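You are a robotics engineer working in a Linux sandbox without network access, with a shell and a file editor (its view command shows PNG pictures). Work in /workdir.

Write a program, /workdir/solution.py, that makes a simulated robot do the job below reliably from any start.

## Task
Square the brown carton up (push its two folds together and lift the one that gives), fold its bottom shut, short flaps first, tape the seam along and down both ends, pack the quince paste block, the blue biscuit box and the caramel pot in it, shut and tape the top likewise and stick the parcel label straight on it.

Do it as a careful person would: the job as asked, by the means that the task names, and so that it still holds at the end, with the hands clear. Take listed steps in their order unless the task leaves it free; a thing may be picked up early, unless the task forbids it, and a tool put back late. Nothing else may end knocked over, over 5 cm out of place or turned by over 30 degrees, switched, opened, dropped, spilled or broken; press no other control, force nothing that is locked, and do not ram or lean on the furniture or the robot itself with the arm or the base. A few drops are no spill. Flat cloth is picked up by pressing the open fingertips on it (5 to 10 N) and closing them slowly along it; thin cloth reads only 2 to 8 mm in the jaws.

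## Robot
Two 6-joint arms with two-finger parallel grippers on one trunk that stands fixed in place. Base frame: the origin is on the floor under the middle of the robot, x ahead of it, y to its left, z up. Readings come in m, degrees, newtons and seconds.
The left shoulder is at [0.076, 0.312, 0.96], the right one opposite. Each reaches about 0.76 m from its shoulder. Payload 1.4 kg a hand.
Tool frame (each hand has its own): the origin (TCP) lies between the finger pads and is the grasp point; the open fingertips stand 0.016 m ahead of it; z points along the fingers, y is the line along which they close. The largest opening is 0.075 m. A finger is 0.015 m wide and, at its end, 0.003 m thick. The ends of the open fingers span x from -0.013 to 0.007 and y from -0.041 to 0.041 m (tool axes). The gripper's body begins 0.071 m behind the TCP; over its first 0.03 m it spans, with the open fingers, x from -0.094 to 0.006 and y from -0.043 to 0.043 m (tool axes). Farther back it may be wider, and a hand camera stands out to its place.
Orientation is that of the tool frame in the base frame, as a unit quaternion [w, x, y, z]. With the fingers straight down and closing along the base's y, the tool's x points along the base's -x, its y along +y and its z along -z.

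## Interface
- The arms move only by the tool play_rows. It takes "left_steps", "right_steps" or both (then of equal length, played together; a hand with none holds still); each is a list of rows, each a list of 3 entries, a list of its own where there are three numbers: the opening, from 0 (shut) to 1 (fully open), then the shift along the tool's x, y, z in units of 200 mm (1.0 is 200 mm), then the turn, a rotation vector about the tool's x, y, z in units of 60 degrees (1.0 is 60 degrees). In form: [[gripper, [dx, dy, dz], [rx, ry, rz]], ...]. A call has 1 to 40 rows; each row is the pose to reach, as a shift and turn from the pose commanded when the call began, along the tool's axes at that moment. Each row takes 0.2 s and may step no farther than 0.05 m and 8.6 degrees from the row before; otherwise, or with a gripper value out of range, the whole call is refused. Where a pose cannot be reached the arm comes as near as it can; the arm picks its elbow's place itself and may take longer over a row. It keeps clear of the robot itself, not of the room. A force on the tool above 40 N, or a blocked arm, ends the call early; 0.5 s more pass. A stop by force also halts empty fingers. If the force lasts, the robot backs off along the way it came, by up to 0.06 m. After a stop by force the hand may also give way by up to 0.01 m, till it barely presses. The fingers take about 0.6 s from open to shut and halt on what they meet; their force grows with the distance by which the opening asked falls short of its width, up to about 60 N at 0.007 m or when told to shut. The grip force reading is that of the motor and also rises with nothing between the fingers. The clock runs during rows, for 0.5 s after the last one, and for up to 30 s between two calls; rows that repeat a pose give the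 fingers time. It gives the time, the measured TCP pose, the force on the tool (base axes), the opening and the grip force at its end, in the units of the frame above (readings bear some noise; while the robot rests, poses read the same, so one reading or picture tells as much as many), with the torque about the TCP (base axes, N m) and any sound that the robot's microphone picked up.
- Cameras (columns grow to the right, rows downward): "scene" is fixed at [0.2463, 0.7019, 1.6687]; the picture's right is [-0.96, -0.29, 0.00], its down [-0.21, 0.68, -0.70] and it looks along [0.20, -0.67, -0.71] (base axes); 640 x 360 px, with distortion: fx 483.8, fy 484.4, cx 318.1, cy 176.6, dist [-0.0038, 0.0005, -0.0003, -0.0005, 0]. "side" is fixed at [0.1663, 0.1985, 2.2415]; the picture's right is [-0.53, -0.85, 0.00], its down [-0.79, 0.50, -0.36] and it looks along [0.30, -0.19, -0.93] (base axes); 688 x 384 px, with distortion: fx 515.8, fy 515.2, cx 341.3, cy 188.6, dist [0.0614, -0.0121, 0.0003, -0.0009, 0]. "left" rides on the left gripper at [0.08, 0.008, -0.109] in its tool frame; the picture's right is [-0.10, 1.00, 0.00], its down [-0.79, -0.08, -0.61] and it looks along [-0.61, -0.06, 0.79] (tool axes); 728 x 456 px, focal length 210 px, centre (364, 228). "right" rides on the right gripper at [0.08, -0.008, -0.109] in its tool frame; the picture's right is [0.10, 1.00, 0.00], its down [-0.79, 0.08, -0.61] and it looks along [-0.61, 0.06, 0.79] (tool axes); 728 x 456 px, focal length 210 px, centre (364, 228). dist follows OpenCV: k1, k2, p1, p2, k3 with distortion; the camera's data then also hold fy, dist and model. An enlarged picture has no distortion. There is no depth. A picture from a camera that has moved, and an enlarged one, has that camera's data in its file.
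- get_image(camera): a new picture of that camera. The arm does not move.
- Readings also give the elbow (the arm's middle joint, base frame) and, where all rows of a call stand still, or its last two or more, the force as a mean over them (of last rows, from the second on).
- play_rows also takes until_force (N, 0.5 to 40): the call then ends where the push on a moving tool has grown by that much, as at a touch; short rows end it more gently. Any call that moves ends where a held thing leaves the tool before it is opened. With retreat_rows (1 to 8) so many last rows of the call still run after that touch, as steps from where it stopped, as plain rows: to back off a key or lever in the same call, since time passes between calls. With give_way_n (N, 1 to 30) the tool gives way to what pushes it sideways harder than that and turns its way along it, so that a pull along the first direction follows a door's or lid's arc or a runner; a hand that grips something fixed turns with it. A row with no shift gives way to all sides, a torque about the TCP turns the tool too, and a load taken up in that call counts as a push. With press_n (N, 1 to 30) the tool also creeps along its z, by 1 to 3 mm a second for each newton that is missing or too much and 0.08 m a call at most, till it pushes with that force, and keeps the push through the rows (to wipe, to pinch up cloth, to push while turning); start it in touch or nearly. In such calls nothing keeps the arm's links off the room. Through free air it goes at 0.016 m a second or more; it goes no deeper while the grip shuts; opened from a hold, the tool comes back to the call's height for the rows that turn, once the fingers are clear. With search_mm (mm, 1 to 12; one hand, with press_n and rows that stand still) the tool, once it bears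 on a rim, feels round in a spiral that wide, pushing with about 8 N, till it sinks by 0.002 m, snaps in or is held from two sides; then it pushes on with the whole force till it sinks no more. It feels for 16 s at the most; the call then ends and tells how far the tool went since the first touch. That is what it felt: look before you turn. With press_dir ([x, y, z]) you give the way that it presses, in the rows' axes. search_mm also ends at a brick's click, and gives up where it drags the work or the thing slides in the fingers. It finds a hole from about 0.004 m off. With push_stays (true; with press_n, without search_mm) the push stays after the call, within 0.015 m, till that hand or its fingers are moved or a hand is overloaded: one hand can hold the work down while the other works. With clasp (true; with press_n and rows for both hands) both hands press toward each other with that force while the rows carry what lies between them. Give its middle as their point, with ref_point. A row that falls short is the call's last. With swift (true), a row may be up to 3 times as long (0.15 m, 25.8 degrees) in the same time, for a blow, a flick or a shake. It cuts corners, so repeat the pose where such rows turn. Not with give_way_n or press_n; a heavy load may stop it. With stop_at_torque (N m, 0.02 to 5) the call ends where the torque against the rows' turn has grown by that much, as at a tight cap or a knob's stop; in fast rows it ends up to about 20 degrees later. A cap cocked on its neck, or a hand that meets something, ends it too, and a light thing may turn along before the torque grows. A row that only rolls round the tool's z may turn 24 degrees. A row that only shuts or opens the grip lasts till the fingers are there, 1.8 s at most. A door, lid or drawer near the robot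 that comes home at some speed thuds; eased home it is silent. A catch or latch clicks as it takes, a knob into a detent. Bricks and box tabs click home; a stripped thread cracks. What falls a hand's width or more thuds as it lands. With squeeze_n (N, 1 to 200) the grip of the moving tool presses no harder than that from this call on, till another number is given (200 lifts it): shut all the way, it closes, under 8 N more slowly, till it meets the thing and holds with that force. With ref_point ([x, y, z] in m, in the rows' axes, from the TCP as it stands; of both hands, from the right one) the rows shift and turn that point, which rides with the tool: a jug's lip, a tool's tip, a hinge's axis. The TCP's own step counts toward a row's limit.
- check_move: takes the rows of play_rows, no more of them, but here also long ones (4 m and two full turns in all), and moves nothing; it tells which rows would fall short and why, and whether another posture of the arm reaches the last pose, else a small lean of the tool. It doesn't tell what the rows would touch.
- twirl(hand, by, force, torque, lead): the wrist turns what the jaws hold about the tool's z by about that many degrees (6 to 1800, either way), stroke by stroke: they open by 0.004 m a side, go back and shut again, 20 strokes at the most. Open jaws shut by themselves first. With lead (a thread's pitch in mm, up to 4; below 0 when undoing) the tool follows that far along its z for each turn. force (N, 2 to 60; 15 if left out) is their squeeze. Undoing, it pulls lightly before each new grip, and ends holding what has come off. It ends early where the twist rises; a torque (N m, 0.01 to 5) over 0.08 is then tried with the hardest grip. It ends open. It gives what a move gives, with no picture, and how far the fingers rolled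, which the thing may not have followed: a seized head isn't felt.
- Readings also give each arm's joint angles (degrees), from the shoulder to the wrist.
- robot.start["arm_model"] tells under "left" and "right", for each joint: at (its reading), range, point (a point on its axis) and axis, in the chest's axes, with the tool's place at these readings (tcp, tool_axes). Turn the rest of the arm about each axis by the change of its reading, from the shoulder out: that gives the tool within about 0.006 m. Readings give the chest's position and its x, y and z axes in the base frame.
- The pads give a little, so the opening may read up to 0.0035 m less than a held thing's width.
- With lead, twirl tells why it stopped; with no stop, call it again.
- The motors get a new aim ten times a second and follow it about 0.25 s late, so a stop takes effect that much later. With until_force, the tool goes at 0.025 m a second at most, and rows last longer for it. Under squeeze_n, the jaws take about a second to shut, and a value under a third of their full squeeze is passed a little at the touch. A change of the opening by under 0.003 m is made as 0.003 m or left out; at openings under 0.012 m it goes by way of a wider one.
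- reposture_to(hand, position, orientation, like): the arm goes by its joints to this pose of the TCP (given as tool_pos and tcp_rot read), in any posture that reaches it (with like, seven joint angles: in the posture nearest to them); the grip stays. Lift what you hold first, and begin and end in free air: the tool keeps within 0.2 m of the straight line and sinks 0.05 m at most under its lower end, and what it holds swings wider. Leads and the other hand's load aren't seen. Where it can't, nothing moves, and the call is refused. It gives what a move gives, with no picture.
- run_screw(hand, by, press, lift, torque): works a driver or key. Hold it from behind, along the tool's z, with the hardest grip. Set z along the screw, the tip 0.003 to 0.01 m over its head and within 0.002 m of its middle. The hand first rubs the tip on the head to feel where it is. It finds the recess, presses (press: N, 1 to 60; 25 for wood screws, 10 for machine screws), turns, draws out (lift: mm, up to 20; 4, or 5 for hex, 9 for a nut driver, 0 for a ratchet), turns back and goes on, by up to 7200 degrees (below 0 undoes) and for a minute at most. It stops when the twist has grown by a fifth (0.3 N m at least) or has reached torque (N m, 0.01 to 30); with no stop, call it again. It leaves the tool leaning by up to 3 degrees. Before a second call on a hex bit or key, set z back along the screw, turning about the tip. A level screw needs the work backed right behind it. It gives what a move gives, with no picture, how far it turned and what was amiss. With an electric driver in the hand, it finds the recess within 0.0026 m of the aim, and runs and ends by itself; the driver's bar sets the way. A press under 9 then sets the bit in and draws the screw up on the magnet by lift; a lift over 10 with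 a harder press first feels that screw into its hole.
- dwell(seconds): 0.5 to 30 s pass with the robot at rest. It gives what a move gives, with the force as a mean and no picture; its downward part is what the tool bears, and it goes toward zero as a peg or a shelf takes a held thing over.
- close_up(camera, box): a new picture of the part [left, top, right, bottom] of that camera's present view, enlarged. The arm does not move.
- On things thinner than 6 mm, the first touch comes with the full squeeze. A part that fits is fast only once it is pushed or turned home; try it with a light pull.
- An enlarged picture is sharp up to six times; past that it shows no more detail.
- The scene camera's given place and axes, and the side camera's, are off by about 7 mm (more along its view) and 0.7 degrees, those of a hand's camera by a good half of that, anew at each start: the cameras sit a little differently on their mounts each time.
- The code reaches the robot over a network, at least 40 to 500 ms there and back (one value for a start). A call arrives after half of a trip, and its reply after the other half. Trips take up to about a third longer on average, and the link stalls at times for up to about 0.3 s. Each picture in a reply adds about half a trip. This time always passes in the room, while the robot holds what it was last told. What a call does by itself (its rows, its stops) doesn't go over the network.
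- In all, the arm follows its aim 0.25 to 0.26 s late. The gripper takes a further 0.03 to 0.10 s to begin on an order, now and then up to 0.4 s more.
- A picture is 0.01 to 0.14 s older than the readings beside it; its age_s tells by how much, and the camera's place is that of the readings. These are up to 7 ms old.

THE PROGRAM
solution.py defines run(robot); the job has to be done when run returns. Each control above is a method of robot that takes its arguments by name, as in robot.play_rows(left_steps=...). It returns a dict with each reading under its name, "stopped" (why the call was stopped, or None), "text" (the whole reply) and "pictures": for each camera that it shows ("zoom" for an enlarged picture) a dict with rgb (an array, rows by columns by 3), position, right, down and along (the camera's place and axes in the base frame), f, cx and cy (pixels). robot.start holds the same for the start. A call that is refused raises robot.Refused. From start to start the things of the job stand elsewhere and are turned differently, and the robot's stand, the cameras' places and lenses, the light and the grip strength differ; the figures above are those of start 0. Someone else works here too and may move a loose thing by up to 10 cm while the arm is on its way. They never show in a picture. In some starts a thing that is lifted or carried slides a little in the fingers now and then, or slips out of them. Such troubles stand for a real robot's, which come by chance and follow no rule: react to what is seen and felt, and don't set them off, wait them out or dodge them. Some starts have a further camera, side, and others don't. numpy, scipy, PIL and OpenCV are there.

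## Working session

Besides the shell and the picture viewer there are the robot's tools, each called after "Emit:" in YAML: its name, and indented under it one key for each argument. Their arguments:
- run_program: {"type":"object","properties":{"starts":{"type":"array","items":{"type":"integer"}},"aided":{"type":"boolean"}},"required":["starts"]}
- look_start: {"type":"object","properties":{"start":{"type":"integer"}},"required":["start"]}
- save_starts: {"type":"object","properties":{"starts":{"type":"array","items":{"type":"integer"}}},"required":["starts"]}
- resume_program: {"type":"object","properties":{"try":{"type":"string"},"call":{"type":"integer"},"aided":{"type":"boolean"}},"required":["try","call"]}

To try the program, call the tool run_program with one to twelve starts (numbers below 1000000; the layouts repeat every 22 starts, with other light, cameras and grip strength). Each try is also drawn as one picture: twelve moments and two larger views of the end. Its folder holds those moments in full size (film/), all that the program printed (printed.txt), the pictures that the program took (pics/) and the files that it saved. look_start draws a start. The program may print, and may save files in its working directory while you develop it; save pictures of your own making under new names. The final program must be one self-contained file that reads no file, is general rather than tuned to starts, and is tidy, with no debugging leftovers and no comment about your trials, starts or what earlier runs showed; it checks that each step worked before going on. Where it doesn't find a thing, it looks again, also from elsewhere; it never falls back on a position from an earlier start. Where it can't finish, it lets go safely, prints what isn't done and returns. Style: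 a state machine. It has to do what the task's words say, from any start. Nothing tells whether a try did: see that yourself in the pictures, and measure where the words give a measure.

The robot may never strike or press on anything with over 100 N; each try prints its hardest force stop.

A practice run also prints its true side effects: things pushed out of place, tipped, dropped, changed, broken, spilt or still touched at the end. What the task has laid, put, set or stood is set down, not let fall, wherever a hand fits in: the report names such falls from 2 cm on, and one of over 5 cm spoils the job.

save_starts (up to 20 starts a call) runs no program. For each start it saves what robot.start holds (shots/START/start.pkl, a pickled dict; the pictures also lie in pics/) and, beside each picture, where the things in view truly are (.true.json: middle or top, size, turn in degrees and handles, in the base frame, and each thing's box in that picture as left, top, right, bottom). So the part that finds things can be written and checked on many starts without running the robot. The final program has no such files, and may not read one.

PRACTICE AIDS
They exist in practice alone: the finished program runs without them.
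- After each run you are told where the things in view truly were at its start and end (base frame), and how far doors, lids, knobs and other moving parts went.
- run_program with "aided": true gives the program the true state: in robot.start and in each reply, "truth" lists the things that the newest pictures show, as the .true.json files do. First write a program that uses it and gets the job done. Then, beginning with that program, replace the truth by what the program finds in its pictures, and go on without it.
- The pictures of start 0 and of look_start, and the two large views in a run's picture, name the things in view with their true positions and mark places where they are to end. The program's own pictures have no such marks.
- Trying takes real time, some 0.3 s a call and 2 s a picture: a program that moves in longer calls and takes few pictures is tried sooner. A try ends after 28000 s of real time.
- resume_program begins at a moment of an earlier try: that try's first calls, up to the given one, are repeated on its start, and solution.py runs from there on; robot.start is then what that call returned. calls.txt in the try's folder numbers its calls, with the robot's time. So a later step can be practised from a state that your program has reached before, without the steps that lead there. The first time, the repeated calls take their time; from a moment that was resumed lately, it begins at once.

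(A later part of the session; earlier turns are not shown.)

```bash
cd /workdir/src; cat c_models.py d_vision.py e_survey.py f_scene.py
```

```text
# ================================================================ the things

TABLE = 0.74
OTHER, TOP, CARDBOARD, WHITE, DARK, RED, BLUE, AMBER, UNSEEN = range(9)   # colours; TOP is the table's


def on_table(x):
    return placed(x[0], x[1], TABLE, x[2])


def prism(outline, low, high):
    return np.array([(x, y, z) for z in (low, high) for x, y in outline])


def oblong(length, width, x=0.0, y=0.0):
    return [(x + a * length / 2, y + b * width / 2) for a, b in ((1, 1), (-1, 1), (-1, -1), (1, -1))]


def disc(radius, x=0.0, y=0.0):
    return [(x + radius * cosd(a), y + radius * sind(a)) for a in range(0, 360, 18)]


class Kind:
    """What a thing looks like: convex bodies over its place on the table, its colours, and the one that tells it."""

    def __init__(self, bodies, colours, telling, period, around=(TOP,)):
        self.bodies, self.colours, self.telling, self.period, self.around = bodies, colours, telling, period, around
        self.size = np.ptp(np.concatenate(bodies), axis=0)

    def at(self, T):
        return [apply(T, body) for body in self.bodies], self.colours, self.around


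QUINCE, BISCUITS, POT, GUN, LABEL, FLAT = "quince paste block", "biscuit box", "caramel pot", "tape gun", "label", "flat carton"
GOODS = (QUINCE, BISCUITS, POT)
KINDS = {
    QUINCE: Kind([prism(oblong(0.099, 0.051), 0.001, 0.035)], (RED, WHITE, CARDBOARD), RED, 180),
    BISCUITS: Kind([prism(oblong(0.110, 0.050), 0, 0.042)], (BLUE, WHITE), BLUE, 180),
    POT: Kind([prism(disc(0.0262), 0, 0.048)], (WHITE, AMBER, CARDBOARD, RED, OTHER), WHITE, 10),
    GUN: Kind([prism(oblong(0.125, 0.022, -0.091, -0.017), 0.014, 0.044), prism(disc(0.055, 0.0325, 0.0075), 0.004, 0.054)], (RED, AMBER), RED, 360),
    LABEL: Kind([prism(oblong(0.114, 0.076), 0.0748, 0.075)], (WHITE,), WHITE, 180, (TOP, DARK)),
}

# The carton's frame lies in the middle of the squared tube: x from bottom to top, y from the right wall
# to the left one, z from the front wall, which lies on the table at first, to the back wall.

LONG, SHORT, HIGH, CARD = 0.21, 0.14, 0.101, 0.0035
FLAP, SLOT = 0.071, 0.004
WALLS = ("front", "left", "back", "right")
FLAPS = [(wall, end) for end in ("bottom", "top") for wall in WALLS]
BOX_CORNERS = np.array(list(itertools.product((-0.5, 0.5), repeat=3)))


def wall_frame(wall, square=90.0):
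    """Middle of a wall's inner face, its direction round the tube, its outward normal and its length."""
    up, foot = vec(0, -cosd(square), sind(square)), vec(0, 0, -SHORT / 2)
    if wall in ("front", "back"):
        return (foot, Y, -Z, LONG) if wall == "front" else (foot + SHORT * up, Y, Z, LONG)
    s = 1 if wall == "left" else -1
    return foot + s * LONG / 2 * Y + SHORT / 2 * up, up, s * vec(0, sind(square), cosd(square)), SHORT


def flap_frame(wall, end, angle, square=90.0):
    """Middle of a flap's hinge, the hinge's direction, the way to its edge, its outer normal and its width."""
    middle, along, out, length = wall_frame(wall, square)
    axis = X if end == "top" else -X
    hinge = middle + out * CARD / 2 + axis * (HIGH / 2 - (0 if length == LONG else 0.004))
    c, s = cosd(angle), sind(angle)
    return hinge, along, c * axis - s * out, c * out + s * axis, length - 2 * SLOT


def panels(T, square, flaps):
    """The corners of the four walls and the eight flaps."""
    boards = []
    for wall in WALLS:
        middle, along, out, length = wall_frame(wall, square)
        boards.append(middle + out * CARD / 2 + BOX_CORNERS @ [length * along, (HIGH - (0 if length == LONG else 0.008)) * X, CARD * out])
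    for wall, end in FLAPS:
        hinge, along, way, normal, width = flap_frame(wall, end, flaps.get((wall, end), 0.0), square)
        boards.append(hinge + way * FLAP / 2 + BOX_CORNERS @ [width * along, FLAP * way, CARD * normal])
    return list(apply(T, np.array(boards)))


FLAT_TO_TUBE = pose((0, SHORT / 2, SHORT / 2 + CARD))
KINDS[FLAT] = Kind(panels(FLAT_TO_TUBE, 2.0, {}), (CARDBOARD,), CARDBOARD, 180)


def lying(x):
    """The boards of the tube that lies at (x, y, yaw) with its corner at an angle."""
    return panels(on_table(x) @ FLAT_TO_TUBE, x[3], {})


def rim_frame(x, legs):
    """The middle of the standing carton's rim, with x along the seam; with legs it stands on open flaps."""
    return placed(x[0], x[1], TABLE + HIGH + (FLAP if legs else CARD / 2), x[2])


def standing(x, legs):
    """The boards of the carton that stands at (x, y, heading), then its corner's angle and its four upper flaps'."""
    tube = pose((cosd(x[3]) * SHORT / 2, 0, -HIGH / 2), np.column_stack([Z, X, Y]))
    flaps = {(wall, "top"): angle for wall, angle in zip(WALLS, x[4:])}
    flaps.update({(wall, "bottom"): 0.0 if legs else 90.0 for wall in WALLS})
    return panels(rim_frame(x, legs) @ tube, x[3], flaps)


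# The gun's own frame lies in the middle of the roller: x from the handle to the roller, y toward the blade.

ROLLER = 0.012
GUN_ON_TABLE = pose((0.1415, -0.0505, 0.029))
GUN_GRIP = pose((-0.2, 0.0335, 0), aim(rot(Y, -28) @ -Z, -X))


def gun_at(x, z, rise):
    """The gun upright over the seam, in the rim frame; its handle rises from the way to the near end."""
    handle = sind(rise) * Z - cosd(rise) * X
    return pose((x, 0, z), np.column_stack([-handle, cross(Y, handle), -Y]))



# ---- clearances


def hand_balls(width):
    """The gripper and its camera as balls (x, y, z, radius) in the tool frame."""
    balls = []
    for z in (0.013, 0.005, -0.006, -0.02, -0.038, -0.06):
        depth = (TIP[2] - z) / 0.087
        r = 0.002 + 0.009 * depth
        for x in np.linspace(0.006 - r, r - 0.011 - 0.081 * depth, 2 + int(4 * depth)):
            balls += [(x, s * (width / 2 + r), z, r) for s in (-1, 1)]
    balls += [(x, y, -0.087, 0.017) for x in np.linspace(-0.08, -0.008, 4) for y in (-0.03, 0, 0.03)]
    balls += [(x, 0, -0.12, 0.007) for x in np.linspace(0, 0.06, 5)]
    return np.array(balls + [(-0.044, 0, -0.125, 0.034), (-0.044, 0, -0.166, 0.04), (0.08, 0, -0.112, 0.016)])


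OPEN_HAND, SHUT_HAND = hand_balls(0.075), hand_balls(0.0)


def block(T, middle, size):
    """An obstacle: the map into its own frame and its half sizes."""
    return inv(T @ pose(middle)), vec(*size) / 2


def clearance(T, balls, blocks):
    """The least gap between the balls of a thing at T and the blocks."""
    gaps = [1.0]
    for into, half in blocks:
        d = np.abs(apply(into @ T, balls[:, :3])) - half
        gaps.append((np.linalg.norm(np.maximum(d, 0), axis=1) + np.minimum(d.max(1), 0) - balls[:, 3]).min())
    return min(gaps)

# ================================================================ seeing


def colours_of(view, table=None):
    """Names the colour of each pixel, judged against the table's; returns that too."""
    log = np.log(cv2.GaussianBlur(view.rgb.astype(np.float32), (0, 0), 0.7) + 6)
    tone = np.dstack([log[..., 0] - log[..., 2], log[..., 0] - log[..., 1], log.mean(2)])
    lit = tone[::3, ::3][tone[::3, ::3, 2] > 3.6]
    if table is None and len(lit):
        table = np.median(lit[lit[:, 0] < np.percentile(lit[:, 0], 4) + 0.12], axis=0)
    warm, red, light = np.moveaxis(tone - table, 2, 0)
    bare = np.float32((np.abs(warm) < 0.1) & (light > -1.1))[::4, ::4]
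    shade = cv2.GaussianBlur(bare * light[::4, ::4], (0, 0), 8) / (cv2.GaussianBlur(bare, (0, 0), 8) + 0.02)
    shade = np.minimum(cv2.resize(shade, light.shape[::-1]), 0)
    colours = np.select(
        [red > 0.5 + 0.28 * warm, (warm > 1.12) & (red < 0.5 * warm), (warm > 0.56) & (red < 0.51 * warm), warm > 0.56,
         warm < -0.2, (warm > 0.12) & (light > 0.08 + 1.2 * shade), warm < 0.12 - 0.17 * np.clip(light, -0.7, 0)],
        [RED, AMBER, CARDBOARD, OTHER, BLUE, WHITE, TOP], DARK).astype(np.uint8)
    colours[light < -1.25] = DARK
    return colours, table


def colour_at(view, uv):
    uv = np.asarray(uv, np.float32)
    return cv2.remap(view.colours, uv[..., 0], uv[..., 1], cv2.INTER_NEAREST, borderValue=UNSEEN)


def among(found, colours):
    table = np.zeros(UNSEEN + 1, bool)
    table[list(colours)] = True
    return table[found]


def outline(view, T, bodies, spacing=5.0):
    """Points on the bodies' common outline as (corner, corner, share between them), their pixels and outward normals."""
    corners = np.concatenate(bodies)
    local = apply(inv(T), corners)
    if local[:, 2].min() < 0.015:
        return None
    uv = local[:, :2] / local[:, 2:] * view.f + view.c
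    height, width = view.colours.shape
    cover, edges, first = np.zeros((height, width), np.uint8), [], 0
    for body in bodies:
        hull = first + cv2.convexHull(uv[first:first + len(body)].astype(np.float32), returnPoints=False).ravel()
        cv2.fillConvexPoly(cover, np.int32(np.clip(uv[hull], -2e4, 2e4) * 8), 1, shift=3)
        edges.append(np.column_stack([hull, np.roll(hull, -1)]))
        first += len(body)
    edges = np.concatenate(edges)
    run = uv[edges[:, 1]] - uv[edges[:, 0]]
    length = np.linalg.norm(run, axis=1) + 1e-9
    count = np.minimum(np.round(length / spacing), 80).astype(int)
    which = np.repeat(np.arange(len(edges)), count)
    share = (np.arange(len(which)) - np.repeat(np.cumsum(count) - count, count) + 0.5) / count[which]
    a, b = edges[which].T
    points = local[a] + share[:, None] * (local[b] - local[a])
    at, normal = points[:, :2] / points[:, 2:] * view.f + view.c, (run[:, ::-1] * (1, -1) / length[:, None])[which]
    beside = np.int32(np.round(at + 2.5 * normal))
    free = (beside > 3).all(1) & (beside < (width - 4, height - 4)).all(1)
    free[free] = cover[beside[free, 1], beside[free, 0]] == 0
    return (a[free], b[free], share[free], at[free], normal[free]) if free.any() else None


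def edge_near(view, at, normal, radius, inner, outer):
    """How far along each normal the colour changes from inner to outer (nan if it doesn't), and where it speaks against an edge."""
    reach = np.arange(-radius - 3, radius + 4)
    line = (at[:, None] + reach[:, None] * normal[:, None]).astype(np.float32)
    found = colour_at(view, line)
    inside, outside = among(found, inner), among(found, outer)
    tone = cv2.remap(view.rgb, line[..., 0], line[..., 1], cv2.INTER_LINEAR).astype(np.float32)
    change = np.linalg.norm(tone[:, 2:] - tone[:, :-2], axis=2)
    gate = (inside[:, :-6] | inside[:, 1:-5]) & (outside[:, 6:] | outside[:, 5:-1])
    best = np.argmax(gate * change[:, 2:-2] / (1 + np.abs(reach[3:-3]) / radius), axis=1)
    rows = np.arange(len(at))
    before, peak, after = (change[rows, best + k] for k in (1, 2, 3))
    shift = best - radius + np.clip((after - before) / np.maximum(2 * (2 * peak - before - after), 1e-3), -1, 1)
    middle = radius + 3
    against = (found[:, middle - 3] == TOP) & (found[:, middle + 3] == TOP) | inside[:, middle - 3] & inside[:, middle + 3]
    return np.where(gate[rows, best], shift, np.nan), against


def fit(views, model, start, spread, radii=(12, 6, 3, 3), places=None, likely=None):
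    """The parameters that lay the model's outlines on the pictures' edges.

    model(x) lists things as (bodies, own colours, colours around); places(x), if given, the cameras' poses.
    Also returns, for each thing, how many outline points agree with the pictures and how many speak against them."""
    x, spread = np.array(start, float), np.asarray(spread, float)
    places = places or (lambda x: [view.T for view in views])
    f, c = np.array([view.f for view in views]), np.array([view.c for view in views])
    for radius in radii:
        marks, first, things, cameras = [], 0, model(x), places(x)
        votes = np.zeros((len(things), 2))
        for k, (bodies, inner, outer) in enumerate(things):
            for i, view in enumerate(views):
                points = outline(view, cameras[i], bodies)
                if points:
                    a, b, share, at, normal = points
                    shift, against = edge_near(view, at, normal, radius, inner, outer)
                    agree = np.abs(shift) < 2
                    votes[k] += agree.sum(), (against & ~agree).sum()
                    marks.append(np.column_stack([a + first, b + first, np.full(len(a), i), share, at + shift[:, None] * normal, normal]))
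            first += sum(map(len, bodies))
        marks = np.concatenate(marks or [np.zeros((0, 8))])
        marks = marks[~np.isnan(marks[:, 4])]
        if len(marks) < 8:
            break
        a, b, i = marks[:, :3].astype(int).T

        def misfit(x):
            corners, T = np.concatenate([body for thing in model(x) for body in thing[0]]), np.array(places(x))[i]
            local = np.einsum("nji,nj->ni", T[:, :3, :3], corners[a] + marks[:, 3:4] * (corners[b] - corners[a]) - T[:, :3, 3])
            return ((local[:, :2] / local[:, 2:] * f[i] + c[i] - marks[:, 4:6]) * marks[:, 6:]).sum(1)

        off = misfit(x)
        slope = np.column_stack([(misfit(x + 0.01 * spread * e) - off) / 0.01 for e in np.eye(len(x))])
        step, hold = np.zeros(len(x)), 2.0 * radius
        for scale in np.geomspace(radius, radius / 5, 8):
            weight = 1 / (1 + ((off + slope @ step) / scale) ** 2)
            step = np.linalg.solve(slope.T * weight @ slope + hold * np.eye(len(x)), -slope.T @ (weight * off) - hold * (x - (start if likely is None else likely)) / spread)
        x = x + step * spread
    return x, votes


# ---- top views

CELL = 0.004
GRID = np.dstack(np.meshgrid(np.arange(0.2, 1.0, CELL), np.arange(-0.9, 0.62, CELL), indexing="ij"))


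def top_view(views, z):
    """For each colour, the share of the views that show it at each cell of a level; hands in the way don't count."""
    points = np.dstack([GRID, np.full(GRID.shape[:2], z)])
    counts = np.zeros((UNSEEN + 1,) + GRID.shape[:2], np.float32)
    for view in views:
        found = colour_at(view, view.project(points))
        counts += found == np.arange(UNSEEN + 1)[:, None, None]
    return counts / (counts[:UNSEEN].sum(0) - 0.7 * counts[DARK] + 0.3)


def stamp(kind, yaw, grown=0):
    half = int(np.abs(np.concatenate(kind.bodies)[:, :2]).max() * 1.3 / CELL) + 8
    mask = np.zeros((2 * half + 1, 2 * half + 1), np.uint8)
    for body in kind.bodies:
        cv2.fillConvexPoly(mask, cv2.convexHull(np.int32(((body @ rot(Z, yaw).T)[:, 1::-1] / CELL + half) * 8)), 1, shift=3)
    return cv2.dilate(mask, np.ones((2 * grown + 1,) * 2, np.uint8)).astype(np.float32)


def candidates(views, kind, count=3):
    """The likeliest places of a thing on the table, as (x, y, yaw)."""
    high = np.concatenate(kind.bodies)[:, 2].max()
    low, top = top_view(views, TABLE + max(0.008, high - 0.036)), top_view(views, TABLE + high - 0.003)
    own = top[list(kind.colours)].sum(0)
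    inside = own + low[kind.telling] + top[WHITE] * (WHITE in kind.colours)
    scores, yaws = [], np.arange(0, kind.period, 10.0) - kind.period // 20 * 10
    for yaw in yaws:
        core = stamp(kind, yaw)
        ring = stamp(kind, yaw, 5) - stamp(kind, yaw, 2)
        scores.append(cv2.filter2D(inside, -1, core / core.sum()) - 1.5 * cv2.filter2D(own, -1, ring / ring.sum()))
    turn, score, found = np.argmax(scores, axis=0), np.max(scores, axis=0), []
    for _ in range(count):
        cell = np.unravel_index(np.argmax(score), score.shape)
        found.append(vec(*GRID[cell], yaws[turn[cell]]))
        score[np.linalg.norm(GRID - GRID[cell], axis=2) < 0.04] = -9
    return found

def agreement(votes):
    return votes[0] / (votes[0] + votes[1] + 12.0)


def refine(views, name, guess, radii=(12, 6, 3, 3)):
    """A thing's place near a guess, and how well the pictures agree with it."""
    kind = KINDS[name]
    x, votes = fit(views, lambda x: [kind.at(on_table(x))], guess, (0.02, 0.02, 15 if kind.period > 10 else 1e-3), radii)
    return x, agreement(votes[0]), votes[0][0]


def find(views, name, taken=()):
    """A thing's place as (x, y, yaw), or None."""
    tries = [refine(views, name, guess) for guess in candidates(views, KINDS[name], 4)]
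    tries = [t for t in tries if all(norm(t[0][:2] - other[:2]) > 0.04 for other in taken)]
    x, share, _ = max(tries, key=lambda t: t[1], default=(None, 0, 0))
    return x if share > 0.6 else None


# ================================================================ calibration
# The joints stand some degrees off their readings. Things of known size, seen from several
# postures, fit all pictures only with the right offsets, which gives these and the cameras' true places.

POSTURES = np.array([(-3, -12, 104, 57, 81, -15), (29, -7, 110, 59, 90, -56), (40, -12, 134, 26, 128, 45), (14, 38, 63, 64, 89, -20),
                     (9, 27, 62, 55, 72, 35), (-13, 40, 48, 70, 55, -35), (-30, -2, 110, 60, 52, 20), (-3, -8, 89, 51, 68, -75),
                     (7, -28, 102, 61, 80, -5), (25, 5, 80, 62, 105, 70)], float)


class Calibration:
    """Fits the joints' offsets, the arms' feet and the cameras' mounts to a set of views."""

    def __init__(self, views):
        self.views = views
        self.cameras = sorted({view.camera for view in views})
        self.sagged = [None if view.joints is None else view.joints + sag(view.camera, view.joints) for view in views]
        self.seat = {view.camera: view.seat for view in views}
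        self.spread = np.concatenate([vec(0.7, 0.5, 0.6, 3, 2.5, 2.5)] * 2 + [vec(15, 8, 6, 15, 8, 6)] +
                                     [vec(2, 2, 3.5, 0.25, 0.25, 0.25) * (1 if c in HANDS else 1.7) for c in self.cameras])
        self.x = np.zeros(len(self.spread))

    def unpack(self, x):
        x = x[:len(self.spread)].reshape(-1, 6)
        mount = {c: self.seat[c] @ pose(d[:3] / 1000, spin(d[3:])) @ inv(self.seat[c]) for c, d in zip(self.cameras, x[3:])}
        return dict(zip(HANDS, x[:2])), dict(zip(HANDS, x[2].reshape(2, 3) / 1000)), mount

    def places(self, x):
        offset, shift, mount = self.unpack(x)
        return [(np.eye(4) if q is None else shifted(forward(v.camera, q + offset[v.camera]), shift[v.camera])) @ mount[v.camera] @ v.seat
                for v, q in zip(self.views, self.sagged)]

    def improve(self, things, radii):
        """Refits everything to the things, {name: place}; returns their new places and the agreement."""
        n = len(self.spread)

        def model(x):
            return [KINDS[name].at(on_table(p)) for name, p in zip(things, x[n:].reshape(-1, 3))]
        spread = np.concatenate([self.spread] + [(0.05, 0.05, 10 if KINDS[name].period > 10 else 1e-3) for name in things])
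        x, votes = fit(self.views, model, np.concatenate([self.x, *things.values()]), spread, radii, self.places, np.r_[np.zeros(n), np.ravel(list(things.values()))])
        self.x = x[:n]
        for view, T in zip(self.views, self.places(x)):
            view.T = T
        return dict(zip(things, x[n:].reshape(-1, 3))), agreement(votes.sum(0))



def calibrate(rig, postures):
    """Looks round from the postures and corrects the rig; returns the views and the places of the things in them."""
    views = []
    for i, q in enumerate(postures):
        rig.travel({h: 0 for h in HANDS}, **{h: rig.true_pose(h, q) for h in HANDS})
        views += [rig.look(camera) for camera in rig.cameras if camera in HANDS or i % 6 == 0]
    for guess in candidates([view for view in views if view.joints is None], KINDS[FLAT]):
        calibration = Calibration(views)
        places, share = calibration.improve({FLAT: guess}, (40, 30, 20, 10, 5, 3))
        if share > 0.7:
            break
    else:
        raise Trouble("the flat carton is not to be seen")
    for name in (LABEL, GUN, BISCUITS, QUINCE, POT):
        place = find(views, name, places.values())
        if place is not None:
            places[name] = place
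    places, _ = calibration.improve(places, (6, 3, 3))
    rig.offset, rig.shift, rig.mount = calibration.unpack(calibration.x)
    rig.cmd = {h: rig.true_pose(h, inverse(h, rig.sent[h])) for h in HANDS}
    return views, places


# ================================================================ what is known of the table

HOME = {"left": vec(-8, -20, 109, 57, 63, -14), "right": vec(-24, -24, 104, 63, 58, -30)}
UPRIGHT, FLARED = (0, 0, 0, 0), (0, -34, 0, -34)


class Scene:
    """The places of the things and the carton's state, as last seen."""

    def __init__(self, rig):
        self.rig, self.places, self.overview, self.edges = rig, {}, None, None
        self.tube = None                      # the lying carton: x, y, yaw, corner
        self.box, self.legs = None, True      # the standing one: x, y, heading, corner, four flaps

    def survey(self, postures):
        views, self.places = calibrate(self.rig, postures)
        self.overview = next(view for view in views if view.camera == "scene")
        flat = self.places.pop(FLAT)
        self.tube = vec(flat[0], flat[1], wrap(flat[2], 180), 2.0)
        bare = cv2.morphologyEx(np.uint8(top_view(views, TABLE)[TOP] > 0.5), cv2.MORPH_OPEN, np.ones((5, 5)))
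        _, parts, sizes, _ = cv2.connectedComponentsWithStats(bare)
        cells = GRID[parts == 1 + np.argmax(sizes[1:, cv2.CC_STAT_AREA])]
        self.edges = cv2.convexHull(cells.astype(np.float32))

    def support(self, point):
        """How far a point lies inside the table's edge."""
        return cv2.pointPolygonTest(self.edges, (float(point[0]), float(point[1])), True)

    def home(self, *hands):
        self.rig.travel(**{h: self.rig.true_pose(h, HOME[h]) for h in hands or HANDS})

    def views(self, point, radius, hands=HANDS):
        return [self.rig.zoom(self.overview, point, radius)] + [self.rig.look(h) for h in hands]

    # ---- loose things

    def see(self, name, views):
        """Updates a thing's place from the views; tells whether it was found."""
        others = [place for other, place in self.places.items() if other != name]
        place, share = refine(views, name, self.places[name])[:2] if name in self.places else (None, 0)
        if share < 0.75:
            place = find(views, name, others)
        if place is not None:
            self.places[name] = place
        return place is not None

    def seek(self, name):
        """Looks for a thing with all cameras, from one posture after another."""
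        self.home()
        views = []
        for q in [None, *POSTURES[[6, 0, 3, 5, 4]]]:
            if q is not None:
                self.rig.travel(**{h: self.rig.true_pose(h, q) for h in HANDS})
            views += [self.rig.look(camera) for camera in self.rig.cameras]
            if self.see(name, views):
                return self.home()
        self.home()
        raise Trouble(f"the {name} is not to be seen")

    def obstacles(self, but=None):
        blocks = []
        for name, place in self.places.items():
            T, corners = on_table(place), np.concatenate(KINDS[name].bodies)
            if name == LABEL:
                T = on_table((*place[:2], wrap(place[2], 180)))
                blocks.append(block(T, (0.026, 0, 0.037), (0.122, 0.12, 0.075)))
            if name != but:
                blocks.append(block(T, (corners.min(0) + corners.max(0)) / 2, KINDS[name].size))
        return blocks

    # ---- the carton

    def see_tube(self, expected, spread=(0.02, 0.02, 8, 10), hands=HANDS):
        views = self.views(apply(on_table(expected), (0, 0, 0.05)), 0.22, hands)
        self.tube, votes = fit(views, lambda x: [(lying(x), (CARDBOARD,), (TOP,))], expected, spread, (30, 15, 8, 4, 3))
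        return agreement(votes[0])

    def see_box(self, expected, hands=HANDS):
        views = self.views(rim_frame(expected, self.legs)[:3, 3] - 0.04 * Z, 0.19, hands)
        self.box, votes = fit(views, lambda x: [(standing(x, self.legs), (CARDBOARD,), (TOP, WHITE))], expected,
                              (0.02, 0.02, 8, 3, 8, 8, 8, 8), (30, 15, 8, 4, 3))
        return agreement(votes[0])

    def confirm_box(self, hands):
        """Makes sure, while these hands are on their way to it, that the carton stands where it was seen."""
        known = self.box
        share = self.see_box(known, hands)
        seen, self.box = self.box, known
        print('   confirm', fm((seen - known)[:3] * (1000, 1000, 1)), '%.2f' % share)
        if norm((seen - known)[:2]) > 0.012 or abs(seen[2] - known[2]) > 6:
            raise Trouble("the carton has moved")

    def rim(self):
        return rim_frame(self.box, self.legs)
```

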